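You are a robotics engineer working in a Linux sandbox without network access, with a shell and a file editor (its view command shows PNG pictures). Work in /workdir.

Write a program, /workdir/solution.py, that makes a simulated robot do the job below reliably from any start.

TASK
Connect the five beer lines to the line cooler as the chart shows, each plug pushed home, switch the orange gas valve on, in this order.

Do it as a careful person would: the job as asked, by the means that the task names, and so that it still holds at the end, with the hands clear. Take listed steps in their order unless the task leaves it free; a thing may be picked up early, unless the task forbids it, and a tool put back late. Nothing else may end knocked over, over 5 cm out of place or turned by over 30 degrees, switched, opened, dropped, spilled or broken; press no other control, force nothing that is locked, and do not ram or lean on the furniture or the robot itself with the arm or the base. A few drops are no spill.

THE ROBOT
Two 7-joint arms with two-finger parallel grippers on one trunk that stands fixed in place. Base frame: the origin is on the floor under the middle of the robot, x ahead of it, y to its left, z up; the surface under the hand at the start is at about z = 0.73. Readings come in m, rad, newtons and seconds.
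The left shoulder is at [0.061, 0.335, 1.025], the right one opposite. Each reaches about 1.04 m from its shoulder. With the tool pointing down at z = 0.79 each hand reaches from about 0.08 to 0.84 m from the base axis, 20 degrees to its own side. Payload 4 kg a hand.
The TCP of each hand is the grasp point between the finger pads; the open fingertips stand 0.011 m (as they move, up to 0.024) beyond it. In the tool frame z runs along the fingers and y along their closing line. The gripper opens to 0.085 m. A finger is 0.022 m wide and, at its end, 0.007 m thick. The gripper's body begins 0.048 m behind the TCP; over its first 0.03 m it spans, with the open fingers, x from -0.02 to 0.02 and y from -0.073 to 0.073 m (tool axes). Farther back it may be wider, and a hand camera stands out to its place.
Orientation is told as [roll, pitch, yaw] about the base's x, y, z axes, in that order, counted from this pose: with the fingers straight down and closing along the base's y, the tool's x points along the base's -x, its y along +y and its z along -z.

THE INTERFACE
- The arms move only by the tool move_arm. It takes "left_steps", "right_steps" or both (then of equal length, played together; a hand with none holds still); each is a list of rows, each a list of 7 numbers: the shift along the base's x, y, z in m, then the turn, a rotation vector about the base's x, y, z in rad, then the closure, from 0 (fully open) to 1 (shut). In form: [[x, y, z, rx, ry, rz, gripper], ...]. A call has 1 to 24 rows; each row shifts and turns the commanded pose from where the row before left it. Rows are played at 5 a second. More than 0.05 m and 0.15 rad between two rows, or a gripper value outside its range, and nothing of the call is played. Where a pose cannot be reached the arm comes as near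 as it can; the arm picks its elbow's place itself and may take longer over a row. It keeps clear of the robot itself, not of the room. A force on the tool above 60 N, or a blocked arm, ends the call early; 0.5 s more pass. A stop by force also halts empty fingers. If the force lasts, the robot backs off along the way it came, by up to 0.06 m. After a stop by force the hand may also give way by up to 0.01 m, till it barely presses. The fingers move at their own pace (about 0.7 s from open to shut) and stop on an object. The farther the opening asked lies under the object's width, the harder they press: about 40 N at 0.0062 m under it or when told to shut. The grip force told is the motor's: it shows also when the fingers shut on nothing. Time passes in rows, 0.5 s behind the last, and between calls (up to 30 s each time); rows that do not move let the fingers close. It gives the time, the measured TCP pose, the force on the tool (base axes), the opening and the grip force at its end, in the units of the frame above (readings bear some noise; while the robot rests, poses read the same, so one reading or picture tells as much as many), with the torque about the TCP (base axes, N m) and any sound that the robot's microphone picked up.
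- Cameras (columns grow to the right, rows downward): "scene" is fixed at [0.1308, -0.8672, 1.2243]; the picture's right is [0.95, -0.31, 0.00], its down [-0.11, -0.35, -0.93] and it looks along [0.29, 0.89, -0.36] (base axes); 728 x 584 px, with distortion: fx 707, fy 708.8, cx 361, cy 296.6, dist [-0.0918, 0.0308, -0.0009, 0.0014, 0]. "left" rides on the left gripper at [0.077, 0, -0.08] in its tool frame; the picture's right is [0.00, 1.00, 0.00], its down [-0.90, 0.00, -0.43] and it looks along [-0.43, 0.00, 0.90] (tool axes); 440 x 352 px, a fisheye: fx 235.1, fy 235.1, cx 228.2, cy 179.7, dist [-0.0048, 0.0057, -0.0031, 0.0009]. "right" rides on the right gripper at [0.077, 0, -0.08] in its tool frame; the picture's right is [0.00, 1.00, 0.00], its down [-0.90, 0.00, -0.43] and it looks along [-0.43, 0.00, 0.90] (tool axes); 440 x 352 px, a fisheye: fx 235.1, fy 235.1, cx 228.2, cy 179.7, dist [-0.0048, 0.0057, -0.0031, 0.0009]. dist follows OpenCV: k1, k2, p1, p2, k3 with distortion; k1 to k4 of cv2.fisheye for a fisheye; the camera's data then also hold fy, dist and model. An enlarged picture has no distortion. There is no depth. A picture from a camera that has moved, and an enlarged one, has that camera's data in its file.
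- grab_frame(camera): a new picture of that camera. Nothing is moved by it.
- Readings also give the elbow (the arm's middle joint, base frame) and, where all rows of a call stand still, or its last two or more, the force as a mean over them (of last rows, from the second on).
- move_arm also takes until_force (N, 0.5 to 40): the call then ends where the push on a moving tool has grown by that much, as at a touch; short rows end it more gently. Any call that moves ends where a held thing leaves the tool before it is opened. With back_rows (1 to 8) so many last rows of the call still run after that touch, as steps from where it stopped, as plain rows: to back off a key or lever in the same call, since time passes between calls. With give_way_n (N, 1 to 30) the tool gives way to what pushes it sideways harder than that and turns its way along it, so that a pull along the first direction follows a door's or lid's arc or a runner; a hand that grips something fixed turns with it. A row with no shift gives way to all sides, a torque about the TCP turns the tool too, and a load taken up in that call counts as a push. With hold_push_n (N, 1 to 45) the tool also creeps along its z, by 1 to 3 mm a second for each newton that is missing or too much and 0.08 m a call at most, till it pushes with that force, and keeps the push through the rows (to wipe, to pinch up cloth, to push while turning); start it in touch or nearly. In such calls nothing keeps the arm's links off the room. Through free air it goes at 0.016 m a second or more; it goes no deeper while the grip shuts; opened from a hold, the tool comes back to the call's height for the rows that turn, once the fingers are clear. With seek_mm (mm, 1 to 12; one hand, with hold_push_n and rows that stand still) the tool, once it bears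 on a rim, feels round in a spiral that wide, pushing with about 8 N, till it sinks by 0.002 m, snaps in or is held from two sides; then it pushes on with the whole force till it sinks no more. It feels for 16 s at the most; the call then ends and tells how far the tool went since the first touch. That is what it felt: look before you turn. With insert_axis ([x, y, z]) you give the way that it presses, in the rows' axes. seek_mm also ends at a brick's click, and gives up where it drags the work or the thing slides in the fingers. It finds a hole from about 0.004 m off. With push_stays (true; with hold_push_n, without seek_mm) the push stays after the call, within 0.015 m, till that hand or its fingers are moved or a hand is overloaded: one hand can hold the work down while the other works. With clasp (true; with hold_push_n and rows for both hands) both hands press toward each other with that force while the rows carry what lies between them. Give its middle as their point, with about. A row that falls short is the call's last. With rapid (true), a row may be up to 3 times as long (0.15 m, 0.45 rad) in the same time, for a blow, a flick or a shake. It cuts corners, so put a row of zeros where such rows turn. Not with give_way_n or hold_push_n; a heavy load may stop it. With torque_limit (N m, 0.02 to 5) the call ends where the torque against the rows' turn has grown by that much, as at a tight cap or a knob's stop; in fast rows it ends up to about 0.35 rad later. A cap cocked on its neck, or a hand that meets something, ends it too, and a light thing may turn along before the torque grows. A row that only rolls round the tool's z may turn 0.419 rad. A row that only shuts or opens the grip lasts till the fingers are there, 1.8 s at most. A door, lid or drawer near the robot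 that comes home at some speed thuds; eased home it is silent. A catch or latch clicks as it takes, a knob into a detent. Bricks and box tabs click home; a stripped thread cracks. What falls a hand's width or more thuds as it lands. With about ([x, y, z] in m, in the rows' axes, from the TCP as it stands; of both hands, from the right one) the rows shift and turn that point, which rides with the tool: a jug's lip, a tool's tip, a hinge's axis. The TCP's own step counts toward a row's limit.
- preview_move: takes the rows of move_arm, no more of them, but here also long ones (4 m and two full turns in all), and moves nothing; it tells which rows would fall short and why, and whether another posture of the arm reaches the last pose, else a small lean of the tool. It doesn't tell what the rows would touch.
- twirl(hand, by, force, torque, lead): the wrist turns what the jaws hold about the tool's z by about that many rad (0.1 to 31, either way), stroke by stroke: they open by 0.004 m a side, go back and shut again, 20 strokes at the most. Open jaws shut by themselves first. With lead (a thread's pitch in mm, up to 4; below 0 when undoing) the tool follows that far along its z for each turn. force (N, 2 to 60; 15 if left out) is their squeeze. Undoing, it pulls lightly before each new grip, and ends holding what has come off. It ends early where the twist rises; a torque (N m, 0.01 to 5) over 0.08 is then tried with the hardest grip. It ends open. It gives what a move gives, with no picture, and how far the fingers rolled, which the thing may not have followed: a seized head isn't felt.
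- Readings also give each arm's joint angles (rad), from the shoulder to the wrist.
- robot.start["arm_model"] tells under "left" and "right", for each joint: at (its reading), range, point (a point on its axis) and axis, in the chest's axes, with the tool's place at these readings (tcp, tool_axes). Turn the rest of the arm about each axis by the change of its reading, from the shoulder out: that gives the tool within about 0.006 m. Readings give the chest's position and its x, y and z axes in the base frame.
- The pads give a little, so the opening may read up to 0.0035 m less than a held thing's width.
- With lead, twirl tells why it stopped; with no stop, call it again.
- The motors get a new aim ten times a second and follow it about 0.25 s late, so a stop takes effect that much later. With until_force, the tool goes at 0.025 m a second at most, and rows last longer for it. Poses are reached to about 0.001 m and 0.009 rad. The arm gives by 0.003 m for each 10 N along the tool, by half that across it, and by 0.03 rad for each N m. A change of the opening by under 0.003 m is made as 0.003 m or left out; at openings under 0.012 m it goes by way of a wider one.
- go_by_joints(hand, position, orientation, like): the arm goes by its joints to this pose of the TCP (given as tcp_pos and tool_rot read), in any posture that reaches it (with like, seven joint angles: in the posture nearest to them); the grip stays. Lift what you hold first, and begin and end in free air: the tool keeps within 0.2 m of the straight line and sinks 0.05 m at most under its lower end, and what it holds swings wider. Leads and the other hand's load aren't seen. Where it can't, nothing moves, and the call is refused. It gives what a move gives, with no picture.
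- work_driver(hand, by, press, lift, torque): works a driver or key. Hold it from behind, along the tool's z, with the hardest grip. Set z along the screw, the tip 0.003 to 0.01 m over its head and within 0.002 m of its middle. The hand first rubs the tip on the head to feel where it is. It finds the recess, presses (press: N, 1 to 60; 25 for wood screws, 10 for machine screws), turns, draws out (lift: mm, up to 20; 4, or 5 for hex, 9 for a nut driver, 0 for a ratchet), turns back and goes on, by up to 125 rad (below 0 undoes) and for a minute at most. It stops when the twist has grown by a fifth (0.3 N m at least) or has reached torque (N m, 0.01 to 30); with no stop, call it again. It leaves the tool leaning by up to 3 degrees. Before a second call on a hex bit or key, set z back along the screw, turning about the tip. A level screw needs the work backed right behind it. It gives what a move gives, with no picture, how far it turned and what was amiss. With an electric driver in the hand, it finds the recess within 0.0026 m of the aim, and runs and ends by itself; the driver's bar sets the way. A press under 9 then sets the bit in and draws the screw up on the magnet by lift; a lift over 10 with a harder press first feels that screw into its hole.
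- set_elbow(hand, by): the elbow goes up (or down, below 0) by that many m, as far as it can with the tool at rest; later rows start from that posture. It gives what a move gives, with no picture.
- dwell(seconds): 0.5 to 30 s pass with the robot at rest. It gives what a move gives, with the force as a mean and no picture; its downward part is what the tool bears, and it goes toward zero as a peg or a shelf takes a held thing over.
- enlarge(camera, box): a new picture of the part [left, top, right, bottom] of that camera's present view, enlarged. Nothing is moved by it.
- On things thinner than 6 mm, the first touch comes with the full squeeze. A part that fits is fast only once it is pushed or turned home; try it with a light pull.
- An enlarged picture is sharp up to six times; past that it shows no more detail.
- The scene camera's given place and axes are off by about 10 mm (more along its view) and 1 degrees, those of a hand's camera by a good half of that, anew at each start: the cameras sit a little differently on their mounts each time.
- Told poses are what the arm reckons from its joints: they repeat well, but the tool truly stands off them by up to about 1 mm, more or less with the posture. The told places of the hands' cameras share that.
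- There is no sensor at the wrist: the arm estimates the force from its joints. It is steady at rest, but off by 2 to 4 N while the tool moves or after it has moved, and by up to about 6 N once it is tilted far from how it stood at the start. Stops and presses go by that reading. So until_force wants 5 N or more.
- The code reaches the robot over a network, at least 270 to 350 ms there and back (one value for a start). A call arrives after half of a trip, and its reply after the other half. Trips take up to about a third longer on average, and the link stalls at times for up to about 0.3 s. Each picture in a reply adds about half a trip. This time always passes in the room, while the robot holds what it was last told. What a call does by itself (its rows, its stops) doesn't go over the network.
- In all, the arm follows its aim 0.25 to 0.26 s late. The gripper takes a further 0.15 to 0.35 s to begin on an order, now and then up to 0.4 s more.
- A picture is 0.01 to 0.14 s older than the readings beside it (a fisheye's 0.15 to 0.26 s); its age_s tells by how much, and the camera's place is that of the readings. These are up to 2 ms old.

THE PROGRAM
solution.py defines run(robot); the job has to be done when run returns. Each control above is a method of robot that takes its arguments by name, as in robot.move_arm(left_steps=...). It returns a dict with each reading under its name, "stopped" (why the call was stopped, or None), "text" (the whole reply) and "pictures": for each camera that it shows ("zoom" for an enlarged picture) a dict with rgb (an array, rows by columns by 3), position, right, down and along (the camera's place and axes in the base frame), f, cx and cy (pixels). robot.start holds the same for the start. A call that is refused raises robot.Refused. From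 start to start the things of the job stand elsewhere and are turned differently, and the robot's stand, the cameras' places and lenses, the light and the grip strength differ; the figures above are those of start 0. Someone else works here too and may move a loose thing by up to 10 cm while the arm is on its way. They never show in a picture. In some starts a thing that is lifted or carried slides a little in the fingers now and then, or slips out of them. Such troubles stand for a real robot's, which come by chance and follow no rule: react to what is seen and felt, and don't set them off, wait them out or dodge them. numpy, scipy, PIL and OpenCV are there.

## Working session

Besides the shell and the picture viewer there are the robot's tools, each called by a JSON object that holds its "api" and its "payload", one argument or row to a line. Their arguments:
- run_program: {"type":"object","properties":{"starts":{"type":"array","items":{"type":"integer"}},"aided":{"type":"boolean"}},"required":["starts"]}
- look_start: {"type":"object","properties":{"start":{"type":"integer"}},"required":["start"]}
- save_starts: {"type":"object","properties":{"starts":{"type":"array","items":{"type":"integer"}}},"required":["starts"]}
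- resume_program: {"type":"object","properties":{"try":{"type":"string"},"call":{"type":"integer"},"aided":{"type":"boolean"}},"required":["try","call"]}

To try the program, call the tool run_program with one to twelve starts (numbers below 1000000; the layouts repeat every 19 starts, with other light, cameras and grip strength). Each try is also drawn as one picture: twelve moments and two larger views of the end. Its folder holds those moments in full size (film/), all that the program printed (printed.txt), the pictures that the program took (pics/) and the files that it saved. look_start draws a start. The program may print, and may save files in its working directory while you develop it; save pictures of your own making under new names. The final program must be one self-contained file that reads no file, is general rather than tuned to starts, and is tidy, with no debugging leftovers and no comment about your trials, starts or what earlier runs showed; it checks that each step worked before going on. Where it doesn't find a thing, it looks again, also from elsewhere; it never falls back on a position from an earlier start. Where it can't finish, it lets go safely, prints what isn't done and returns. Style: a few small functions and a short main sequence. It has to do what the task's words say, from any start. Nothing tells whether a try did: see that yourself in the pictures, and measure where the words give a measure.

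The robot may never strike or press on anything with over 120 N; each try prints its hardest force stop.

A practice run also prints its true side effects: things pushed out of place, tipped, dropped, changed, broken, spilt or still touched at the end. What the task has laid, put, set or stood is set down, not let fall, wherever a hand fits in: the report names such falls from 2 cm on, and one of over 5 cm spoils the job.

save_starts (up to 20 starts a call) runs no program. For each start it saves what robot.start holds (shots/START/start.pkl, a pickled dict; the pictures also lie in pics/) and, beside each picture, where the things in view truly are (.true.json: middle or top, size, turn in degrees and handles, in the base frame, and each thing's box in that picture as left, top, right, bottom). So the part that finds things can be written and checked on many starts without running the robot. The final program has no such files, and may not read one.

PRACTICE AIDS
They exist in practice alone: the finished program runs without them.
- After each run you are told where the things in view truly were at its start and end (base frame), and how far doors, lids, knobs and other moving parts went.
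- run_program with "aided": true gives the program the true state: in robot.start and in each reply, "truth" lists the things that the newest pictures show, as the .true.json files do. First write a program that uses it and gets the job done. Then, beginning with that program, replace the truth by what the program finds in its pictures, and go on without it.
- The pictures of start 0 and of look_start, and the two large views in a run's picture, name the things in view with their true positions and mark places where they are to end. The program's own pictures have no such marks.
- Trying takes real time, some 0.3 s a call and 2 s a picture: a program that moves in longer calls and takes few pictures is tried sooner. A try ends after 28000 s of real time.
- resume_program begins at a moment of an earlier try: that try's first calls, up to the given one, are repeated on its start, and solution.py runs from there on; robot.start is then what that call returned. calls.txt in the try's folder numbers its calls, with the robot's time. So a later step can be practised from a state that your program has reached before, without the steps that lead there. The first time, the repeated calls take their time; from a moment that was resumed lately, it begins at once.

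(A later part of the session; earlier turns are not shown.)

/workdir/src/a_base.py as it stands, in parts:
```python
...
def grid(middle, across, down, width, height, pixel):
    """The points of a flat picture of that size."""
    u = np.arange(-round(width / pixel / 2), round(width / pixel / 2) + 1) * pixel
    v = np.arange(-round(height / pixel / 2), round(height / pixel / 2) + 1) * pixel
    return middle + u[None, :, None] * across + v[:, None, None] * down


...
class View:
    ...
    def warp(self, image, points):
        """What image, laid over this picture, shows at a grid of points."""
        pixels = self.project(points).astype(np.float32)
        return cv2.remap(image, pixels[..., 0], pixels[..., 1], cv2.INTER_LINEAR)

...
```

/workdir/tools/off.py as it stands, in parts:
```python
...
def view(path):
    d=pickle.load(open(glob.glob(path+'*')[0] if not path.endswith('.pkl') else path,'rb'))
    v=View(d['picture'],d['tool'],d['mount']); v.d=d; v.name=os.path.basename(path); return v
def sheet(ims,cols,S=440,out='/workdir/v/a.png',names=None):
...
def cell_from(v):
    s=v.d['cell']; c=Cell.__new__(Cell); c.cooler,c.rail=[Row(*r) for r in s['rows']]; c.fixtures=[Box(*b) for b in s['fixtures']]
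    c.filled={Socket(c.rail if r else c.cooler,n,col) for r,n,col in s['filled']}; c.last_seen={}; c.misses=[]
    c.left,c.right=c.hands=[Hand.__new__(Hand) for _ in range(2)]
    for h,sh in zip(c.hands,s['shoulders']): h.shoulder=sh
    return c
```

{"api": "run_program", "payload": {
  "starts": [0,3,5,12,15,18],
  "aided": true
}}

```text
start 0: the program ran to its end; ended at 374 s after 151 calls; force stops 0; side effects: none; picture: runs/012_start0/film.png
truly, at the start (base frame, m): yellow line middle [0.392, 0.254, 0.733]; yellow plug middle [0.349, 0.398, 0.737], turned -154.0 degrees; yellow plug middle [0.382, 0.412, 0.737], turned 28.0 degrees; red line middle [0.312, -0.253, 0.728]; red plug middle [0.38, -0.111, 0.737], turned -34.0 degrees; red plug middle [0.41, -0.131, 0.737], turned -33.0 degrees; blue line middle [0.494, 0.179, 0.734]; blue plug middle [0.509, 0.333, 0.737], turned 166.0 degrees; blue plug middle [0.543, 0.33, 0.737], turned 163.0 degrees; green line middle [0.463, -0.182, 0.733]; green plug middle [0.469, -0.024, 0.739], turned 115.0 degrees; green plug middle [0.511, -0.031, 0.737], turned -4.0 degrees; purple line middle [0.474, 0.11, 0.735]; purple plug middle [0.427, 0.265, 0.737], turned -166.0 degrees; purple plug middle [0.46, 0.262, 0.738], turned -59.0 degrees; orange gas valve middle [0.472, -0.361, 0.784], turned to 0.0 degrees (shut 0.0, open 90.0)
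truly, at the end (base frame, m): yellow line middle [0.392, 0.254, 0.733]; yellow plug middle [0.349, 0.398, 0.737], turned -154.0 degrees; yellow plug middle [0.382, 0.412, 0.737], turned 28.0 degrees; red line middle [0.411, -0.03, 0.741]; red plug middle [0.567, 0.14, 0.77], turned -89.0 degrees; red plug middle [0.421, -0.285, 0.737], turned 5.0 degrees; blue line middle [0.494, 0.179, 0.734]; blue plug middle [0.509, 0.333, 0.738], turned 166.0 degrees; blue plug middle [0.543, 0.33, 0.737], turned 168.0 degrees; green line middle [0.475, -0.193, 0.733]; green plug middle [0.485, -0.048, 0.738], turned -3.0 degrees; green plug middle [0.507, -0.032, 0.738], turned -14.0 degrees; purple line middle [0.474, 0.111, 0.736]; purple plug middle [0.427, 0.265, 0.738], turned -165.0 degrees; purple plug middle [0.461, 0.264, 0.738], turned -147.0 degrees; orange gas valve middle [0.472, -0.361, 0.784], turned to 0.0 degrees (shut 0.0, open 90.0)
truly, parts that move: orange gas valve turns from 0 (shut) to 90 (open) degrees: 0 at the start, 0 to 0 on the way, 0 at the end
FAILED the red line could not be connected
takes 9 rims 0 heard []

start 3: the program ran to its end; ended at 569 s after 242 calls; force stops 0; side effects: none; picture: runs/012_start3/film.png
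truly, at the start (base frame, m): yellow line middle [0.37, 0.308, 0.735]; yellow plug middle [0.334, 0.452, 0.737], turned -158.0 degrees; yellow plug middle [0.367, 0.467, 0.737], turned 146.0 degrees; red line middle [0.35, -0.092, 0.733]; red plug middle [0.298, 0.057, 0.737], turned 19.0 degrees; red plug middle [0.336, 0.065, 0.738], turned 132.0 degrees; blue line middle [0.47, 0.154, 0.733]; blue plug middle [0.461, 0.312, 0.737], turned 170.0 degrees; blue plug middle [0.497, 0.309, 0.737], turned 2.0 degrees; green line middle [0.434, -0.15, 0.733]; green plug middle [0.39, -0.002, 0.737], turned 179.0 degrees; green plug middle [0.426, 0.001, 0.737], turned 8.0 degrees; purple line middle [0.354, 0.207, 0.733]; purple plug middle [0.372, 0.364, 0.737], turned 161.0 degrees; purple plug middle [0.407, 0.355, 0.737], turned -10.0 degrees; orange gas valve middle [0.422, -0.311, 0.784], turned to 0.0 degrees (shut 0.0, open 90.0)
truly, at the end (base frame, m): yellow line middle [0.37, 0.309, 0.735]; yellow plug middle [0.334, 0.453, 0.738], turned -156.0 degrees; yellow plug middle [0.367, 0.468, 0.738], turned 27.0 degrees; red line middle [0.387, 0.116, 0.76]; red plug middle [0.517, 0.19, 0.77], turned -76.0 degrees; red plug middle [0.517, -0.04, 0.77], turned 81.0 degrees; blue line middle [0.427, 0.231, 0.742]; blue plug middle [0.517, 0.34, 0.77], turned 89.0 degrees; blue plug middle [0.518, 0.341, 0.737], turned 167.0 degrees; green line middle [0.382, -0.017, 0.748]; green plug middle [0.517, 0.14, 0.77], turned 84.0 degrees; green plug middle [0.517, -0.16, 0.77], turned -95.0 degrees; purple line middle [0.354, 0.215, 0.733]; purple plug middle [0.373, 0.368, 0.738], turned 161.0 degrees; purple plug middle [0.409, 0.365, 0.738], turned 143.0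 degrees; orange gas valve middle [0.422, -0.311, 0.784], turned to 0.0 degrees (shut 0.0, open 90.0)
truly, parts that move: orange gas valve turns from 0 (shut) to 90 (open) degrees: 0 at the start, 0 to 0 on the way, 0 at the end
FAILED no loose blue plug was found within reach
takes 8 rims 1 heard []

start 5: the program ran to its end; ended at 348 s after 149 calls; force stops 0; side effects: none; picture: runs/012_start5/film.png
truly, at the start (base frame, m): yellow line middle [0.36, 0.253, 0.738]; yellow plug middle [0.243, 0.356, 0.738], turned 60.0 degrees; yellow plug middle [0.264, 0.374, 0.739], turned 7.0 degrees; red line middle [0.248, -0.137, 0.733]; red plug middle [0.271, 0.019, 0.737], turned -9.0 degrees; red plug middle [0.306, 0.01, 0.737], turned 161.0 degrees; blue line middle [0.381, 0.29, 0.734]; blue plug middle [0.396, 0.435, 0.737], turned 158.0 degrees; blue plug middle [0.431, 0.448, 0.737], turned 167.0 degrees; green line middle [0.425, -0.125, 0.733]; green plug middle [0.412, 0.027, 0.737], turned -175.0 degrees; green plug middle [0.448, 0.033, 0.737], turned 12.0 degrees; purple line middle [0.327, 0.239, 0.734]; purple plug middle [0.324, 0.401, 0.737], turned 172.0 degrees; purple plug middle [0.347, 0.388, 0.738], turned -44.0 degrees; orange gas valve middle [0.372, -0.311, 0.784], turned to 0.0 degrees (shut 0.0, open 90.0)
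truly, at the end (base frame, m): yellow line middle [0.36, 0.253, 0.738]; yellow plug middle [0.243, 0.356, 0.738], turned 63.0 degrees; yellow plug middle [0.264, 0.374, 0.738], turned 8.0 degrees; red line middle [0.322, 0.077, 0.748]; red plug middle [0.467, 0.19, 0.77], turned -47.0 degrees; red plug middle [0.467, -0.04, 0.77], turned -16.0 degrees; blue line middle [0.381, 0.29, 0.734]; blue plug middle [0.396, 0.435, 0.738], turned 158.0 degrees; blue plug middle [0.431, 0.448, 0.737], turned 167.0 degrees; green line middle [0.322, 0.058, 0.74]; green plug middle [0.467, 0.14, 0.77], turned 90.0 degrees; green plug middle [0.465, 0.049, 0.737], turned -44.0 degrees; purple line middle [0.327, 0.239, 0.734]; purple plug middle [0.324, 0.401, 0.737], turned 173.0 degrees; purple plug middle [0.347, 0.388, 0.738], turned -50.0 degrees; orange gas valve middle [0.372, -0.311, 0.784], turned to 0.0 degrees (shut 0.0, open 90.0)
truly, parts that move: orange gas valve turns from 0 (shut) to 90 (open) degrees: 0 at the start, 0 to 0 on the way, 0 at the end
FAILED no loose green plug was found within reach
takes 3 rims 0 heard []

start 12: the program ran to its end; ended at 685 s after 291 calls; force stops 0; side effects: none; picture: runs/012_start12/film.png
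truly, at the start (base frame, m): yellow line middle [0.296, 0.21, 0.733]; yellow plug middle [0.304, 0.337, 0.737], turned -167.0 degrees; yellow plug middle [0.339, 0.348, 0.737], turned 26.0 degrees; red line middle [0.313, -0.071, 0.733]; red plug middle [0.28, 0.083, 0.737], turned 13.0 degrees; red plug middle [0.317, 0.086, 0.738], turned 178.0 degrees; blue line middle [0.439, 0.313, 0.733]; blue plug middle [0.455, 0.47, 0.737], turned 161.0 degrees; blue plug middle [0.49, 0.462, 0.737], turned -7.0 degrees; green line middle [0.404, -0.056, 0.733]; green plug middle [0.425, 0.1, 0.737], turned 158.0 degrees; green plug middle [0.459, 0.092, 0.737], turned -8.0 degrees; purple line middle [0.319, 0.323, 0.734]; purple plug middle [0.349, 0.476, 0.737], turned 156.0 degrees; purple plug middle [0.383, 0.465, 0.737], turned -10.0 degrees; orange gas valve middle [0.422, -0.261, 0.784], turned to 0.0 degrees (shut 0.0, open 90.0)
truly, at the end (base frame, m): yellow line middle [0.398, 0.227, 0.749]; yellow plug middle [0.517, 0.34, 0.77], turned 9.0 degrees; yellow plug middle [0.517, 0.07, 0.77], turned -73.0 degrees; red line middle [0.377, 0.097, 0.746]; red plug middle [0.516, 0.24, 0.77], turned -25.0 degrees; red plug middle [0.517, 0.01, 0.77], turned 88.0 degrees; blue line middle [0.447, 0.169, 0.766]; blue plug middle [0.516, 0.39, 0.77], turned 81.0 degrees; blue plug middle [0.516, -0.05, 0.77], turned 93.0 degrees; green line middle [0.385, 0.048, 0.746]; green plug middle [0.516, 0.19, 0.77], turned -80.0 degrees; green plug middle [0.517, -0.11, 0.77], turned -46.0 degrees; purple line middle [0.436, 0.06, 0.763]; purple plug middle [0.517, -0.17, 0.77], turned -88.0 degrees; purple plug middle [0.516, 0.29, 0.77], turned -87.0 degrees; orange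 gas valve middle [0.398, -0.285, 0.784], turned to 89.3 degrees (shut 0.0, open 90.0)
truly, parts that move: orange gas valve turns from 0 (shut) to 90 (open) degrees: 0 at the start, 0 to 89.3 on the way, 89.3 at the end
SUCCESS
takes 12 rims 0 heard []

start 15: the program ran to its end; ended at 465 s after 200 calls; force stops 0; side effects: none; picture: runs/012_start15/film.png
truly, at the start (base frame, m): yellow line middle [0.307, 0.358, 0.733]; yellow plug middle [0.352, 0.48, 0.737], turned -172.0 degrees; yellow plug middle [0.387, 0.488, 0.737], turned 16.0 degrees; red line middle [0.26, -0.2, 0.748]; red plug middle [0.269, -0.073, 0.738], turned 5.0 degrees; red plug middle [0.305, -0.069, 0.738], turned -3.0 degrees; blue line middle [0.426, 0.132, 0.733]; blue plug middle [0.401, 0.284, 0.737], turned -172.0 degrees; blue plug middle [0.436, 0.291, 0.737], turned 15.0 degrees; green line middle [0.371, -0.148, 0.733]; green plug middle [0.343, 0.006, 0.737], turned 168.0 degrees; green plug middle [0.379, 0.002, 0.737], turned -5.0 degrees; purple line middle [0.325, 0.18, 0.733]; purple plug middle [0.314, 0.337, 0.737], turned 174.0 degrees; purple plug middle [0.35, 0.336, 0.737], turned 2.0 degrees; orange gas valve middle [0.372, -0.311, 0.784], turned to 0.0 degrees (shut 0.0, open 90.0)
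truly, at the end (base frame, m): yellow line middle [0.307, 0.358, 0.733]; yellow plug middle [0.352, 0.48, 0.738], turned -171.0 degrees; yellow plug middle [0.387, 0.489, 0.738], turned 13.0 degrees; red line middle [0.341, 0.065, 0.766]; red plug middle [0.467, 0.19, 0.77], turned -89.0 degrees; red plug middle [0.467, -0.04, 0.77], turned -90.0 degrees; blue line middle [0.345, 0.24, 0.741]; blue plug middle [0.467, 0.34, 0.77], turned 90.0 degrees; blue plug middle [0.464, 0.301, 0.737], turned 158.0 degrees; green line middle [0.329, -0.013, 0.749]; green plug middle [0.467, 0.14, 0.77], turned -76.0 degrees; green plug middle [0.466, -0.16, 0.77], turned -93.0 degrees; purple line middle [0.326, 0.277, 0.733]; purple plug middle [0.397, 0.423, 0.737], turned 154.0 degrees; purple plug middle [0.405, 0.403, 0.737], turned 151.0 degrees; orange gas valve middle [0.372, -0.311, 0.784], turned to 0.0 degrees (shut 0.0, open 90.0)
truly, parts that move: orange gas valve turns from 0 (shut) to 90 (open) degrees: 0 at the start, 0 to 0 on the way, 0 at the end
FAILED no loose blue plug was found within reach
takes 6 rims 0 heard []

start 18: the program ran to its end; ended at 463 s after 197 calls; force stops 0; side effects: none; picture: runs/012_start18/film.png
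truly, at the start (base frame, m): yellow line middle [0.296, 0.107, 0.739]; yellow plug middle [0.22, 0.243, 0.738], turned -7.0 degrees; yellow plug middle [0.268, 0.259, 0.737], turned -172.0 degrees; red line middle [0.299, -0.287, 0.733]; red plug middle [0.257, -0.171, 0.737], turned 42.0 degrees; red plug middle [0.288, -0.153, 0.737], turned -153.0 degrees; blue line middle [0.32, 0.087, 0.737]; blue plug middle [0.388, 0.232, 0.737], turned -29.0 degrees; blue plug middle [0.42, 0.205, 0.737], turned -33.0 degrees; green line middle [0.404, -0.258, 0.733]; green plug middle [0.365, -0.116, 0.737], turned 151.0 degrees; green plug middle [0.4, -0.126, 0.737], turned -13.0 degrees; purple line middle [0.32, 0.149, 0.733]; purple plug middle [0.33, 0.3, 0.737], turned -6.0 degrees; purple plug middle [0.346, 0.307, 0.737], turned 15.0 degrees; orange gas valve middle [0.372, -0.411, 0.784], turned to 0.0 degrees (shut 0.0, open 90.0)
truly, at the end (base frame, m): yellow line middle [0.299, 0.112, 0.739]; yellow plug middle [0.221, 0.243, 0.738], turned -5.0 degrees; yellow plug middle [0.268, 0.267, 0.738], turned 11.0 degrees; red line middle [0.33, -0.039, 0.751]; red plug middle [0.466, 0.09, 0.77], turned -77.0 degrees; red plug middle [0.467, -0.14, 0.77], turned -86.0 degrees; blue line middle [0.355, 0.143, 0.744]; blue plug middle [0.467, 0.24, 0.77], turned -94.0 degrees; blue plug middle [0.454, 0.25, 0.738], turned -26.0 degrees; green line middle [0.356, -0.113, 0.751]; green plug middle [0.467, 0.04, 0.77], turned -60.0 degrees; green plug middle [0.467, -0.259, 0.77], turned -9.0 degrees; purple line middle [0.32, 0.149, 0.733]; purple plug middle [0.33, 0.3, 0.737], turned -7.0 degrees; purple plug middle [0.346, 0.307, 0.737], turned -5.0 degrees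; orange gas valve middle [0.372, -0.411, 0.784], turned to 0.0 degrees (shut 0.0, open 90.0)
truly, parts that move: orange gas valve turns from 0 (shut) to 90 (open) degrees: 0 at the start, 0 to 0 on the way, 0 at the end
FAILED no loose blue plug was found within reach
takes 5 rims 2 heard []
```

```bash
cd /workdir; cat tools/brief.sh; for s in 0 5 15; do echo "##### $s"; sh tools/brief.sh runs/012_start$s | sed -n '/=== SOCKET/,$p' | cut -c1-200 | grep -v PIC | head -70; done
```

```text
#!/bin/sh
# brief.sh RUNDIR [from-pattern]
grep -v -E '^   m[0-9]+ ' /workdir/runs/$1/log.txt | cut -c1-170 | sed -n '/=== SOCKET/,$p'
##### 0
##### 5
##### 15grep: /workdir/runs/runs/012_start0/log.txt: No such file or directory
grep: /workdir/runs/runs/012_start5/log.txt: No such file or directory
grep: /workdir/runs/runs/012_start15/log.txt: No such file or directory
```

View /workdir/runs/012_start15/film.png

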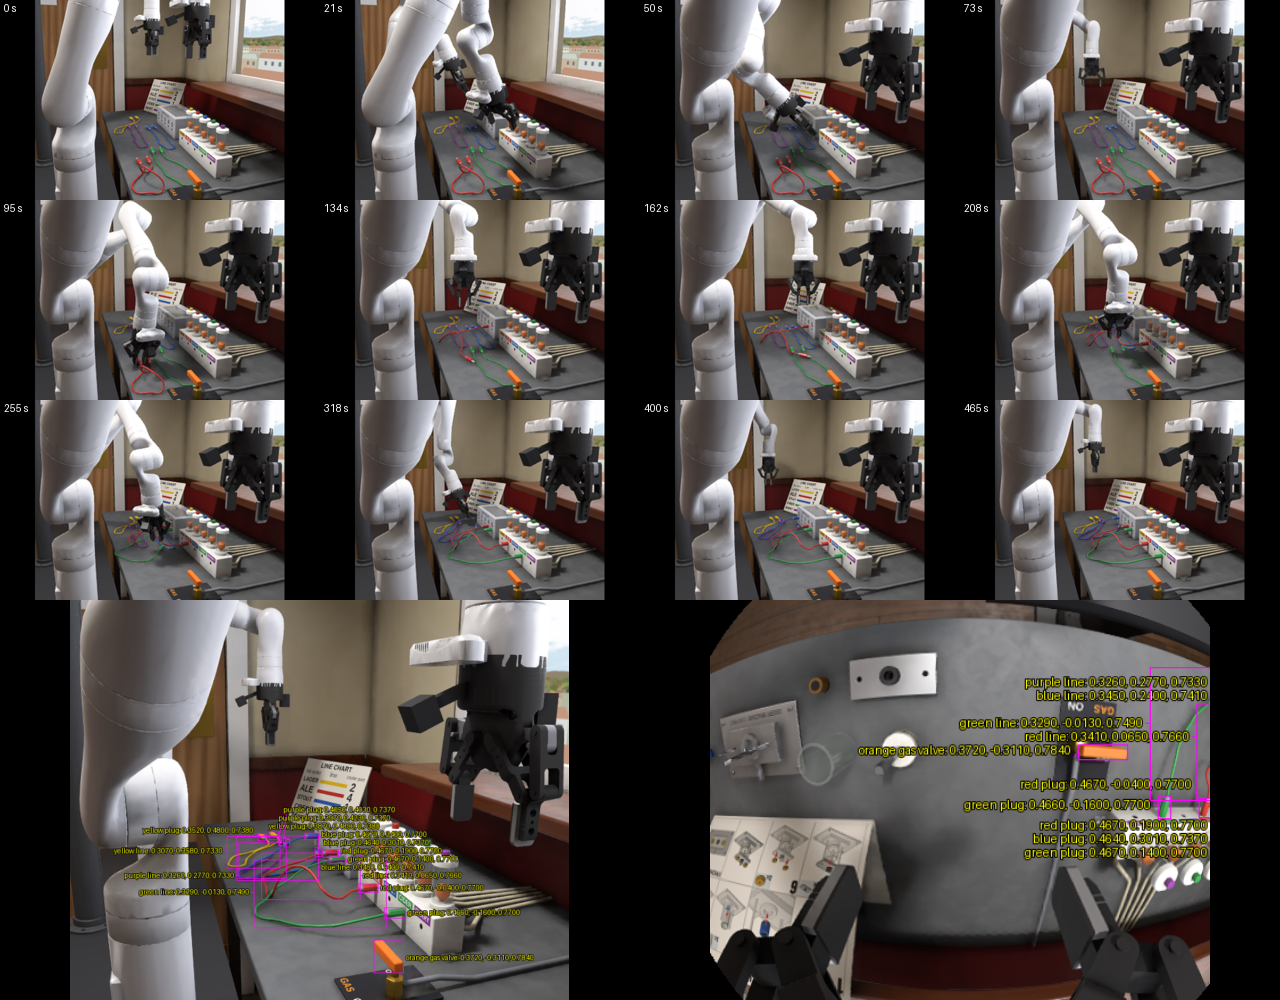

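```bash
cd /workdir; for s in 0 5 15; do echo "##### $s"; sh tools/brief.sh 012_start$s | cut -c1-170 | grep -v -E 'PIC|MISFIT|HOLE|END' | head -60; done
```

```text
##### 0
=== SOCKET red [0.5764 0.1389 0.7699]
  find_plug -> [ 0.3769 -0.1154  0.7374] yaw 57 rise 0.0 err [-0.4 -0.2  0.4] tilt 90
  close_in -> [ 0.3768 -0.1155  0.7374] yaw 57 rise -1.0 err [-0.5 -0.3  0.3] tilt 90 grasp [1.   0.   0.33] True
WAYS [(np.float32(0.0), np.float64(0.0), np.float64(0.0), 0.024), (np.float32(0.02), np.float64(0.0), np.float64(0.0), 0.019), (np.float32(0.03), np.float64(-0.012), np.f
  seize -> True
  measure_held -> [-0.0017 -0.0001  0.021 ] lean 0.341 d [ 1.  -0.1 -0.2] -0.011 err [-0.6 -1.2 -0.6] tilt 91
PUSHED [-13.2   0.9  -0.1] [-13.2   0.9  -0.1] True
=== SOCKET red [ 0.5764 -0.0908  0.7699]
  find_plug -> [ 0.4011 -0.1757  0.7374] yaw -68 rise 0.0 err [-1.  -0.3 -0.6] tilt 90
  close_in -> [ 0.4009 -0.1761  0.7374] yaw -69 rise 1.8 err [-1.3 -0.8 -0.5] tilt 90 grasp [ 1.94  0.09 -0.03] False
WAYS [(np.float32(0.02), np.float64(0.0), np.float64(0.0), 0.019), (np.float32(0.05), np.float64(-0.012), np.float64(0.0), 0.019), (np.float32(0.07), np.float64(0.012), n
  seize -> True
  find_plug -> [ 0.4492 -0.1429  0.7374] yaw -60 rise 0.0 err [-1.3 -1.2 -4.6] tilt 93
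  close_in -> [ 0.449  -0.1431  0.7394] yaw -60 rise 1.7 err [-1.5 -1.4 -2.4] tilt 93 grasp [ 2.09  0.18 -0.03] False
WAYS [(np.float32(0.12), np.float64(-0.036), np.float64(0.0), 0.019), (np.float32(0.2), np.float64(0.0), np.float64(0.0), 0.019), (np.float32(0.23), np.float64(0.012), np
  seize -> True
  find_plug -> [ 0.3524 -0.2302  0.7374] yaw -97 rise 0.0 err [-0.3 -0.1  0.4] tilt 90
  close_in -> [ 0.3518 -0.2304  0.7374] yaw -98 rise 2.1 err [-0.9 -0.4  0.6] tilt 90 grasp [ 1.44  0.09 -0.04] False
WAYS [(np.float32(0.02), np.float64(0.0), np.float64(0.0), 0.019), (np.float32(0.05), np.float64(-0.012), np.float64(0.0), 0.019), (np.float32(0.07), np.float64(0.012), n
  seize -> True
  find_plug -> [ 0.4849 -0.2129  0.7374] yaw -60 rise 0.0 err [ 0.5 -0.2 -4.6] tilt 91
  close_in -> [ 0.4842 -0.2133  0.7408] yaw -61 rise 1.0 err [-0.3 -0.7 -1.1] tilt 91 grasp [ 2.07  0.18 -0.2 ] False
WAYS [(np.float32(0.21), np.float64(0.0), np.float64(0.0), 0.019), (np.float32(0.32), np.float64(0.012), np.float64(0.0), 0.019), (np.float32(0.39), np.float64(0.0), np.f
  seize -> True
  find_plug -> [ 0.3613 -0.2488  0.7374] yaw -104 rise 0.0 err [-0.9 -1.6  0.4] tilt 90
  close_in -> [ 0.3614 -0.2488  0.7378] yaw -104 rise 1.6 err [-0.8 -1.7  0.9] tilt 90 grasp [ 1.32  0.09 -0.03] False
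WAYS [(np.float32(0.02), np.float64(0.0), np.float64(0.0), 0.019), (np.float32(0.05), np.float64(-0.012), np.float64(0.0), 0.019), (np.float32(0.07), np.float64(0.012), n
  seize -> True
  find_plug -> [ 0.4475 -0.2493  0.7374] yaw -72 rise 0.0 err [-1.  -1.  -0.6] tilt 88
  close_in -> [ 0.4475 -0.2492  0.738 ] yaw -72 rise 0.5 err [-1.  -0.9  0. ] tilt 88 grasp [ 1.88  0.   -0.01] False
WAYS [(np.float32(0.24), np.float64(-0.024), np.float64(-0.03), 0.024), (np.float32(0.35), np.float64(-0.024), np.float64(-0.03), 0.019), (np.float32(0.36), np.float64(-0
  seize -> True
  find_plug -> [ 0.3776 -0.2879  0.7374] yaw -98 rise 0.0 err [-1.1 -0.8  0.4] tilt 90
  close_in -> [ 0.3773 -0.288   0.7374] yaw -98 rise 1.9 err [-1.4 -0.9  0.5] tilt 90 grasp [ 1.43  0.   -0.03] False
WAYS [(np.float32(0.0), np.float64(0.0), np.float64(0.0), 0.024), (np.float32(0.02), np.float64(0.0), np.float64(0.0), 0.019), (np.float32(0.03), np.float64(-0.012), np.f
  seize -> True
  find_plug -> [ 0.3784 -0.2872  0.7374] yaw -98 rise 0.0 err [-1.3 -1.1  0.4] tilt 90
  close_in -> [ 0.3785 -0.2874  0.7374] yaw -98 rise 1.8 err [-1.2 -1.3  0.5] tilt 90 grasp [ 1.44  0.   -0.03] False
WAYS [(np.float32(0.0), np.float64(0.0), np.float64(0.0), 0.024), (np.float32(0.02), np.float64(0.0), np.float64(0.0), 0.019), (np.float32(0.03), np.float64(-0.012), np.f
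  seize -> True
FAILED the red line could not be connected
##### 5
=== SOCKET red [0.477  0.1899 0.7697]
  find_plug -> [0.2696 0.0144 0.7372] yaw 75 rise 0.0 err [-0.1  0.2  0.2] tilt 90
  close_in -> [0.2695 0.0143 0.7372] yaw 75 rise -1.0 err [-0.2  0.1  0.1] tilt 90 grasp [1.31 0.   0.33] True
WAYS [(np.float32(0.0), np.float64(0.0), np.float64(0.0), 0.024), (np.float32(0.02), np.float64(0.0), np.float64(0.0), 0.019), (np.float32(0.03), np.float64(-0.012), np.f
  seize -> True
  measure_held -> [-0.0025  0.0004  0.0216] lean 0.339 d [ 0.5  0.4 -0.1] -0.008 err [-0.1  0.1 -0.9] tilt 91
PUSHED [-22.7   0.8  -1.8] [-22.7   0.8  -1.8] True
=== SOCKET red [ 0.4767 -0.0403  0.7697]
  find_plug -> [0.4461 0.1322 0.7372] yaw 18 rise 0.0 err [-0.1 -0.2  0.2] tilt 90
  close_in -> [0.4457 0.1319 0.738 ] yaw 18 rise -0.9 err [-0.5 -0.5  0.9] tilt 90 grasp [0.32 0.   0.33] True
WAYS [(np.float32(0.0), np.float64(0.0), np.float64(0.0), 0.024), (np.float32(0.02), np.float64(0.0), np.float64(0.0), 0.019), (np.float32(0.03), np.float64(-0.012), np.f
  seize -> True
  measure_held -> [-0.0031  0.0007  0.0214] lean 0.342 d [-0.2  0.7  0.1] -0.009 err [-1.2 -0.2  0.3] tilt 91
PUSHED [-14.    0.5   1. ] [-14.    0.5   1. ] True
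=== SOCKET green [0.4769 0.1399 0.7697]
  find_plug -> [0.4124 0.0228 0.7372] yaw 99 rise 0.0 err [-0.4  0.8  0.2] tilt 90
  close_in -> [0.4125 0.0228 0.7372] yaw 99 rise -0.6 err [-0.3  0.8  0.1] tilt 90 grasp [ 1.73 -0.09  0.34] True
WAYS [(np.float32(0.04), np.float64(0.0), np.float64(0.0), 0.019), (np.float32(0.05), np.float64(-0.012), np.float64(0.0), 0.019), (np.float32(0.14), np.float64(0.012), n
  seize -> True
  measure_held -> [-0.0024  0.0005  0.0233] lean 0.348 d [ 0.6  0.5 -0. ] -0.001 err [ 0.6 -0.2 -0.3] tilt 90
PUSHED [-9.7  0.2  1.2] [-9.7  0.2  1.2] True
=== SOCKET green [ 0.4765 -0.1603  0.7697]
FAILED no loose green plug was found within reach
##### 15
=== SOCKET red [0.4778 0.1914 0.77  ]
  find_plug -> [ 0.2702 -0.077   0.7375] yaw 96 rise 0.0 err [ 0.7  1.  -0.5] tilt 90
  close_in -> [ 0.2697 -0.077   0.7381] yaw 95 rise -0.6 err [0.2 1.  0.1] tilt 90 grasp [1.66 0.   0.34] True
WAYS [(np.float32(0.0), np.float64(0.0), np.float64(0.0), 0.024), (np.float32(0.02), np.float64(0.0), np.float64(0.0), 0.019), (np.float32(0.03), np.float64(-0.012), np.f
  seize -> True
  measure_held -> [-0.0025  0.0001  0.0207] lean 0.326 d [ 0.9  0.1 -0.2] -0.023 err [1.4 1.4 0.2] tilt 92
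PUSHED [-8.4 -0.2  0.5] [-8.4 -0.2  0.5] True
=== SOCKET red [ 0.4771 -0.0386  0.77  ]
  find_plug -> [ 0.3103 -0.0684  0.7375] yaw -68 rise 0.0 err [ 1.1  1.  -0.5] tilt 90
  close_in -> [ 0.3099 -0.0688  0.7384] yaw -69 rise 2.0 err [0.6 0.5 0.6] tilt 90 grasp [ 1.93  0.09 -0.04] False
WAYS [(np.float32(0.06), np.float64(0.0), np.float64(0.0), 0.019), (np.float32(0.09), np.float64(-0.024), np.float64(0.0), 0.019), (np.float32(0.1), np.float64(-0.012), n
  seize -> True
  find_plug -> [ 0.3707 -0.0544  0.7375] yaw -43 rise 0.0 err [ 1.4  1.2 -2.5] tilt 88
  close_in -> [ 0.3708 -0.0544  0.7412] yaw -43 rise -2.7 err [1.4 1.2 1. ] tilt 88 grasp [-0.75  0.    0.3 ] True
WAYS [(np.float32(0.04), np.float64(-0.012), np.float64(0.0), 0.024), (np.float32(0.05), np.float64(-0.012), np.float64(0.0), 0.019), (np.float32(0.16), np.float64(-0.012
  seize -> True
  measure_held -> [-0.0029  0.0005  0.0205] lean 0.361 d [0.1 0.5 0.3] 0.018 err [0.2 1.8 0.7] tilt 90
PUSHED [-16.    0.    0.1] [-16.    0.    0.1] True
=== SOCKET green [0.4781 0.1414 0.77  ]
  find_plug -> [0.3439 0.0036 0.7375] yaw 83 rise 0.0 err [ 0.5  1.6 -0.5] tilt 90
  close_in -> [0.3437 0.0036 0.7376] yaw 83 rise -0.7 err [ 0.3  1.6 -0.5] tilt 90 grasp [1.45 0.   0.34] True
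WAYS [(np.float32(0.0), np.float64(0.0), np.float64(0.0), 0.024), (np.float32(0.02), np.float64(0.0), np.float64(0.0), 0.019), (np.float32(0.03), np.float64(-0.012), np.f
  seize -> True
  measure_held -> [-0.0025  0.0006  0.021 ] lean 0.348 d [ 0.3  0.6 -0. ] 0.000 err [1.9 1.7 0.3] tilt 91
PUSHED [-17.6   0.2   3.5] [-17.6   0.2   3.5] True
=== SOCKET green [ 0.4777 -0.1586  0.77  ]
  find_plug -> [0.3838 0.0179 0.7375] yaw 53 rise 0.0 err [ 0.8  1.9 -0.5] tilt 90
  close_in -> [0.3836 0.018  0.7379] yaw 53 rise -0.7 err [ 0.6  2.  -0.2] tilt 90 grasp [0.93 0.   0.34] True
WAYS [(np.float32(0.06), np.float64(-0.024), np.float64(0.0), 0.024), (np.float32(0.08), np.float64(-0.024), np.float64(0.0), 0.019), (np.float32(0.09), np.float64(-0.036
  seize -> True
  measure_held -> [-0.0033  0.0004  0.0223] lean 0.357 d [ 0.1  0.4 -0.1] -0.002 err [1.1 1.2 0.2] tilt 91
PUSHED [-11.3   1.2  -0.4] [-11.3   1.2  -0.4] True
=== SOCKET blue [0.477  0.3414 0.77  ]
  find_plug -> [0.4022 0.2806 0.7375] yaw 102 rise 0.0 err [0.1 1.5 0.5] tilt 90
  close_in -> [0.4018 0.2806 0.7377] yaw 102 rise -0.5 err [-0.2  1.5  0.7] tilt 90 grasp [ 1.78 -0.09  0.34] True
WAYS [(np.float32(0.04), np.float64(0.0), np.float64(0.0), 0.019), (np.float32(0.05), np.float64(-0.012), np.float64(0.0), 0.019), (np.float32(0.16), np.float64(0.012), n
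  seize -> True
  measure_held -> [-0.0024  0.0004  0.0233] lean 0.353 d [0.7 0.4 0. ] -0.004 err [ 0.9  2.3 -0.6] tilt 91
PUSHED [-17.3  -0.4  -1.1] [-17.3  -0.4  -1.1] True
=== SOCKET blue [ 0.4774 -0.0986  0.77  ]
FAILED no loose blue plug was found within reach
```

```bash
cd /workdir; cat tools/show.py tools/off.py; for s in 3 18; do echo "##### $s"; sh tools/brief.sh 012_start$s | cut -c1-170 | grep -v -E 'PIC|MISFIT|HOLE|END' | head -60; done
```

```text
import sys; sys.path.insert(0,'/workdir/tools')
from off import *
S,C,d=int(sys.argv[1]),int(sys.argv[2]),sys.argv[3]
fs=[glob.glob(f'/workdir/runs/{d}/v{int(n):03d}_*')[0] for n in sys.argv[4:]]
sheet([view(f).rgb[::-1,::-1] for f in fs],C,S,names=[os.path.basename(f)[:-4] for f in fs])
import pickle, numpy as np, sys, glob, os, cv2
np.set_printoptions(precision=4,suppress=True,linewidth=200)
def load_src(parts='a_base b_cell c_plugs d_moves e_valve'):
    g={}
    for p in parts.split():
        f=f'/workdir/src/{p}.py'
        if os.path.exists(f): exec(compile(open(f).read(),f,'exec'),g)
    return g
G=load_src(); globals().update({k:v for k,v in G.items() if not k.startswith('__')})
def view(path):
    d=pickle.load(open(glob.glob(path+'*')[0] if not path.endswith('.pkl') else path,'rb'))
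    v=View(d['picture'],d['tool'],d['mount']); v.d=d; v.name=os.path.basename(path); return v
def sheet(ims,cols,S=440,out='/workdir/v/a.png',names=None):
    o=[]
    for i,a in enumerate(ims):
        a=np.clip(a,0,255).astype(np.uint8)
        if a.ndim==2: a=np.dstack([a]*3)
        k=S/max(a.shape[:2]); a=cv2.resize(np.ascontiguousarray(a),None,fx=k,fy=k,interpolation=cv2.INTER_AREA if k<1 else cv2.INTER_LINEAR)
        b=np.zeros((S,S,3),np.uint8); b[:min(S,a.shape[0]),:min(S,a.shape[1])]=a[:S,:S]
        if names: cv2.putText(b,str(names[i]),(3,S-5),0,0.45,(255,255,255),1)
        o.append(b)
    while len(o)%cols: o.append(np.zeros_like(o[0]))
    cv2.imwrite(out,np.vstack([np.hstack(o[i:i+cols]) for i in range(0,len(o),cols)])[...,::-1])
def cell_from(v):
    s=v.d['cell']; c=Cell.__new__(Cell); c.cooler,c.rail=[Row(*r) for r in s['rows']]; c.fixtures=[Box(*b) for b in s['fixtures']]
    c.filled={Socket(c.rail if r else c.cooler,n,col) for r,n,col in s['filled']}; c.last_seen={}; c.misses=[]
    c.left,c.right=c.hands=[Hand.__new__(Hand) for _ in range(2)]
    for h,sh in zip(c.hands,s['shoulders']): h.shoulder=sh
    return c
##### 3
=== SOCKET red [0.5263 0.1902 0.7705]
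  find_plug -> [0.2989 0.0534 0.7378] yaw 103 rise 0.0 err [-0.2  1.3  0.8] tilt 90
  close_in -> [0.2985 0.0532 0.7378] yaw 103 rise -0.8 err [-0.6  1.1  0.8] tilt 90 grasp [1.8  0.   0.34] True
WAYS [(np.float32(0.0), np.float64(0.0), np.float64(0.0), 0.024), (np.float32(0.02), np.float64(0.0), np.float64(0.0), 0.019), (np.float32(0.03), np.float64(-0.012), np.f
  seize -> True
  measure_held -> [-0.0028  0.0004  0.0211] lean 0.341 d [ 0.3  0.4 -0.1] -0.008 err [-0.3  0.2 -0.4] tilt 91
PUSHED [-16.   -0.5   1.8] [-16.   -0.5   1.8] True
=== SOCKET red [ 0.5268 -0.0397  0.7701]
  find_plug -> [0.3219 0.0689 0.7378] yaw 45 rise 0.0 err [-0.6  0.5 -2.2] tilt 87
  close_in -> [0.3217 0.0689 0.7403] yaw 45 rise -3.2 err [-0.8  0.4 -0. ] tilt 87 grasp [0.78 0.   0.29] True
WAYS [(np.float32(0.03), np.float64(-0.012), np.float64(0.0), 0.024), (np.float32(0.03), np.float64(0.0), np.float64(0.0), 0.024), (np.float32(0.04), np.float64(0.0), np.
  seize -> True
  measure_held -> [-0.0075  0.0009  0.021 ] lean 0.357 d [-4.8  0.9 -0.3] 0.002 err [-6.9  1.7  3.3] tilt 93
RIM [-22.5  -0.5   0.4]
  find_plug -> [ 0.5088 -0.0369  0.7378] yaw -9 rise 0.0 err [  9.7  -1.7 -27.2] tilt 101
  close_in -> None
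  find_plug -> [ 0.4974 -0.0352  0.7378] yaw -9 rise 0.0 err [ -1.7   0.  -27.2] tilt 101
  close_in -> [ 0.4974 -0.0352  0.7378] yaw -9 rise 0.0 err [ -1.7   0.  -27.2] tilt 101 grasp [-0.16  0.    0.35] True
WAYS [(np.float32(0.0), np.float64(0.0), np.float64(0.0), 0.024), (np.float32(0.02), np.float64(0.0), np.float64(0.0), 0.019), (np.float32(0.03), np.float64(-0.012), np.f
  seize -> True
  measure_held -> None
  find_plug -> [ 0.4235 -0.0478  0.7378] yaw -31 rise 0.0 err [-1.2 -0.4 -5.2] tilt 85
  close_in -> [ 0.4253 -0.0469  0.744 ] yaw -33 rise -4.6 err [0.5 0.4 0.6] tilt 85 grasp [-0.58  0.    0.27] True
WAYS [(np.float32(0.43), np.float64(-0.012), np.float64(-0.03), 0.019), (np.float32(0.45), np.float64(-0.024), np.float64(-0.03), 0.024), (np.float32(0.48), np.float64(-0
  seize -> True
  measure_held -> [-0.0017  0.0007  0.0206] lean 0.364 d [0.7 0.7 0. ] 0.018 err [-0.3  0.4  0.6] tilt 90
PUSHED [-20.3  -1.1  -1.8] [-20.3  -1.1  -1.8] True
=== SOCKET green [0.5264 0.1402 0.7705]
  find_plug -> [ 0.3928 -0.0034  0.7378] yaw 95 rise 0.0 err [ 0.4  0.6 -0.2] tilt 90
  close_in -> [ 0.3923 -0.0035  0.7378] yaw 95 rise -0.6 err [-0.1  0.5 -0.2] tilt 90 grasp [1.66 0.   0.34] True
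WAYS [(np.float32(0.06), np.float64(-0.024), np.float64(0.0), 0.024), (np.float32(0.08), np.float64(-0.024), np.float64(0.0), 0.019), (np.float32(0.09), np.float64(-0.012
  seize -> True
  measure_held -> [-0.0024  0.0006  0.0233] lean 0.202 d [-0.2  0.6  0.7] -0.145 err [ 0.2  0.3 -1. ] tilt 100
PUSHED [-18.7   1.1  -0.3] [-18.7   1.1  -0.3] True
=== SOCKET green [ 0.5271 -0.1597  0.7701]
  find_plug -> [0.4302 0.0132 0.7378] yaw 66 rise 0.0 err [-0.8  0.8 -0.2] tilt 90
  close_in -> [0.4301 0.0132 0.7378] yaw 65 rise -0.5 err [-0.8  0.8 -0.2] tilt 90 grasp [1.14 0.   0.34] True
WAYS [(np.float32(0.0), np.float64(0.0), np.float64(0.0), 0.024), (np.float32(0.02), np.float64(0.0), np.float64(0.0), 0.019), (np.float32(0.03), np.float64(-0.012), np.f
  seize -> True
  measure_held -> [-0.0022  0.0005  0.0208] lean 0.346 d [ 0.4  0.5 -0.2] -0.002 err [0.1 0.2 0.3] tilt 91
PUSHED [-15.2   0.2  -0.4] [-15.2   0.2  -0.4] True
=== SOCKET blue [0.5261 0.3402 0.7705]
  find_plug -> [0.4604 0.3069 0.7378] yaw 87 rise 0.0 err [-0.3 -0.1  0.8] tilt 90
  close_in -> [0.4598 0.307  0.7378] yaw 87 rise -0.6 err [-0.9 -0.   0.8] tilt 90 grasp [ 1.51 -0.09  0.34] True
WAYS [(np.float32(0.02), np.float64(0.0), np.float64(0.0), 0.019), (np.float32(0.05), np.float64(-0.012), np.float64(0.0), 0.019), (np.float32(0.08), np.float64(-0.024), 
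  seize -> True
  measure_held -> [-0.0023  0.0004  0.0223] lean 0.289 d [ 0.   0.4 -0.8] -0.062 err [-0.8 -0.1 -0.4] tilt 94
PUSHED [-15.   -1.3  -1.1] [-15.   -1.3  -1.1] True
=== SOCKET blue [ 0.5269 -0.0997  0.7701]
FAILED no loose blue plug was found within reach
##### 18
=== SOCKET red [0.4763 0.0908 0.7695]
  find_plug -> [ 0.2579 -0.1744  0.7369] yaw 120 rise 0.0 err [-1.6  0.9 -0.1] tilt 90
  close_in -> [ 0.2575 -0.1748  0.7369] yaw 120 rise -0.7 err [-2.   0.6 -0.2] tilt 90 grasp [2.09 0.   0.34] True
WAYS [(np.float32(0.0), np.float64(0.0), np.float64(0.0), 0.024), (np.float32(0.02), np.float64(0.0), np.float64(0.0), 0.019), (np.float32(0.03), np.float64(-0.012), np.f
  seize -> True
  measure_held -> [-0.0017  0.0012  0.0214] lean 0.343 d [ 0.8  1.2 -0.3] -0.007 err [ 0.3  0.7 -0.3] tilt 91
PUSHED [-15.8  -0.8  -0.4] [-15.8  -0.8  -0.4] True
=== SOCKET red [ 0.4764 -0.1391  0.7693]
  find_plug -> [ 0.3443 -0.0842  0.7369] yaw -4 rise 0.0 err [-1.7  1.4 -0.1] tilt 90
  close_in -> [ 0.3442 -0.0845  0.7384] yaw -4 rise -1.2 err [-1.8  1.2  1.3] tilt 90 grasp [-0.08  0.    0.33] True
WAYS [(np.float32(0.03), np.float64(-0.012), np.float64(0.0), 0.024), (np.float32(0.05), np.float64(-0.012), np.float64(0.0), 0.019), (np.float32(0.06), np.float64(-0.024
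  seize -> True
  measure_held -> [-0.0025  0.0008  0.0204] lean 0.355 d [0.1 0.8 0.1] 0.003 err [-2.2  1.   0.7] tilt 91
RIM [-12.7  -0.3   0.1]
PUSHED [-22.6   0.6   1.3] [-22.6   0.6   1.3] True
=== SOCKET green [0.4764 0.0408 0.7695]
  find_plug -> [ 0.3667 -0.1196  0.7369] yaw 69 rise 0.0 err [-1.5  1.  -0.1] tilt 90
  close_in -> [ 0.3669 -0.1197  0.7373] yaw 69 rise -0.5 err [-1.3  0.9  0.3] tilt 90 grasp [1.2  0.   0.34] True
WAYS [(np.float32(0.08), np.float64(-0.024), np.float64(0.0), 0.019), (np.float32(0.09), np.float64(-0.024), np.float64(0.0), 0.024), (np.float32(0.11), np.float64(-0.012
  seize -> True
  measure_held -> [-0.0022  0.0006  0.0219] lean 0.356 d [ 0.2  0.6 -0.1] 0.009 err [-0.6  0.2 -0.1] tilt 90
PUSHED [-11.1  -1.    0.2] [-11.1  -1.    0.2] True
=== SOCKET green [ 0.4767 -0.2591  0.7693]
  find_plug -> [ 0.4353 -0.102   0.7369] yaw -32 rise 0.0 err [-1.5  1.3 -1.1] tilt 90
  close_in -> [ 0.4354 -0.1019  0.7385] yaw -33 rise -1.4 err [-1.3  1.4  0.3] tilt 90 grasp [-0.57  0.    0.33] True
WAYS [(np.float32(0.03), np.float64(-0.012), np.float64(0.0), 0.024), (np.float32(0.05), np.float64(-0.012), np.float64(0.0), 0.019), (np.float32(0.06), np.float64(-0.024
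  seize -> True
  measure_held -> [-0.0025  0.0005  0.0208] lean 0.346 d [ 0.1  0.5 -0. ] 0.004 err [-2.4  1.   0.1] tilt 91
RIM [-13.3  -0.6  -0.2]
PUSHED [-22.3   1.7   1.4] [-22.3   1.7   1.4] True
=== SOCKET blue [0.4759 0.2408 0.7695]
  find_plug -> [0.3839 0.2287 0.7369] yaw 59 rise 0.0 err [-1.5  1.  -1.1] tilt 89
  close_in -> [0.3839 0.2286 0.7375] yaw 59 rise -1.3 err [-1.5  0.9 -0.6] tilt 89 grasp [1.02 0.   0.33] True
WAYS [(np.float32(0.0), np.float64(0.0), np.float64(0.0), 0.024), (np.float32(0.02), np.float64(0.0), np.float64(0.0), 0.019), (np.float32(0.03), np.float64(-0.012), np.f
  seize -> True
  measure_held -> [-0.0033  0.001   0.0233] lean 0.335 d [-1.9  1.   2.4] -0.016 err [ 2.9  1.1 -2.2] tilt 90
PUSHED [-17.7  -0.3  -0.6] [-17.7  -0.3  -0.6] True
=== SOCKET blue [ 0.4766 -0.1991  0.7693]
FAILED no loose blue plug was found within reach
```

```bash
cd /workdir; for s in 0 3 5 15 18; do echo "## $s"; ls runs/012_start$s | grep pkl | tr '\n' ' ' | sed 's/_find_plug.pkl/f/g;s/_close_in.pkl/c/g;s/_plug_in.pkl/p/g;s/.pkl//g'; echo; done
```

```text
## 0
v001_find_row v002_find_row v003_survey_row v004_survey_row v005_survey_row v006_survey_row v007_find_valve v008_sight_handle v009_survey_row v010_survey_row v011_survey_row v012_survey_row v013_survey_row v014_survey_row v015_survey_row v016_survey_row v017_read_chart v018_read_chart v019_connect_lines v020_connect_lines v021f v022c v023p v024f v025c v026f v027c v028f v029c v030f v031c v032f v033c v034f v035c v036f v037c v038f v039c 
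## 3
v001_find_row v002_find_row v003_find_row v004_find_row v005_survey_row v006_survey_row v007_survey_row v008_survey_row v009_find_valve v010_sight_handle v011_survey_row v012_survey_row v013_survey_row v014_survey_row v015_survey_row v016_survey_row v017_survey_row v018_survey_row v019_read_chart v020_read_chart v021_connect_lines v022_connect_lines v023f v024c v025p v026f v027c v028p v029f v030f v031f v032f v033f v034f v035f v036f v037f v038c v039f v040c v041p v042f v043c v044p v045f v046c v047p v048f v049c v050p v051f v052c v053p v054f v055f v056f v057f v058f v059f v060f v061f v062f v063f v064f v065f v066f v067f v068f v069f v070f v071f v072f v073f v074f v075f v076f v077f v078f v079f v080f v081f v082f v083f v084f v085f 
## 5
v001_find_row v002_find_row v003_find_row v004_survey_row v005_survey_row v006_survey_row v007_survey_row v008_find_valve v009_sight_handle v010_survey_row v011_survey_row v012_survey_row v013_survey_row v014_survey_row v015_survey_row v016_survey_row v017_survey_row v018_read_chart v019_read_chart v020_connect_lines v021_connect_lines v022f v023c v024p v025f v026c v027p v028f v029c v030p v031f v032f v033f v034f v035f v036f v037f v038f v039f v040f v041f v042f v043f v044f v045f v046f v047f v048f v049f v050f v051f v052f v053f v054f v055f v056f v057f v058f v059f v060f v061f v062f 
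## 15
v001_find_row v002_find_row v003_survey_row v004_survey_row v005_survey_row v006_survey_row v007_find_valve v008_sight_handle v009_survey_row v010_survey_row v011_survey_row v012_survey_row v013_survey_row v014_survey_row v015_survey_row v016_survey_row v017_read_chart v018_read_chart v019_connect_lines v020_connect_lines v021f v022c v023p v024f v025c v026f v027c v028p v029f v030c v031p v032f v033c v034p v035f v036c v037p v038f v039f v040f v041f v042f v043f v044f v045f v046f v047f v048f v049f v050f v051f v052f v053f v054f v055f v056f v057f v058f v059f v060f v061f v062f v063f v064f v065f v066f v067f v068f v069f 
## 18
v001_find_row v002_find_row v003_find_row v004_survey_row v005_survey_row v006_survey_row v007_survey_row v008_find_valve v009_sight_handle v010_survey_row v011_survey_row v012_survey_row v013_survey_row v014_survey_row v015_survey_row v016_survey_row v017_survey_row v018_read_chart v019_read_chart v020_connect_lines v021_connect_lines v022f v023c v024p v025f v026c v027p v028f v029c v030p v031f v032c v033p v034f v035c v036p v037f v038f v039f v040f v041f v042f v043f v044f v045f v046f v047f v048f v049f v050f v051f v052f v053f v054f v055f v056f v057f v058f v059f v060f v061f v062f v063f v064f v065f v066f v067f v068f 
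```

```bash
cd /workdir; python3 - <<'E'
import sys; sys.path.insert(0,'tools')
from off import *
L=[(0,21),(0,24),(0,26),(0,28),(3,51),(3,54),(5,28),(5,31),(15,35),(15,38),(18,34),(18,37)]
fs=[glob.glob(f'runs/012_start{s}/v{n:03d}_*')[0] for s,n in L]
ims=[]
for f in fs:
    v=view(f); c=cell_from(v)
    P=grid(np.r_[v.origin[:2],0.7375],np.array([0,-1.,0]),np.array([-1.,0,0]),0.36,0.36,0.001)
    ims.append(v.warp(v.rgb,P)*1.4)
sheet(ims,4,361,names=[str(l) for l in L])
E
```

```text
(no output)
```

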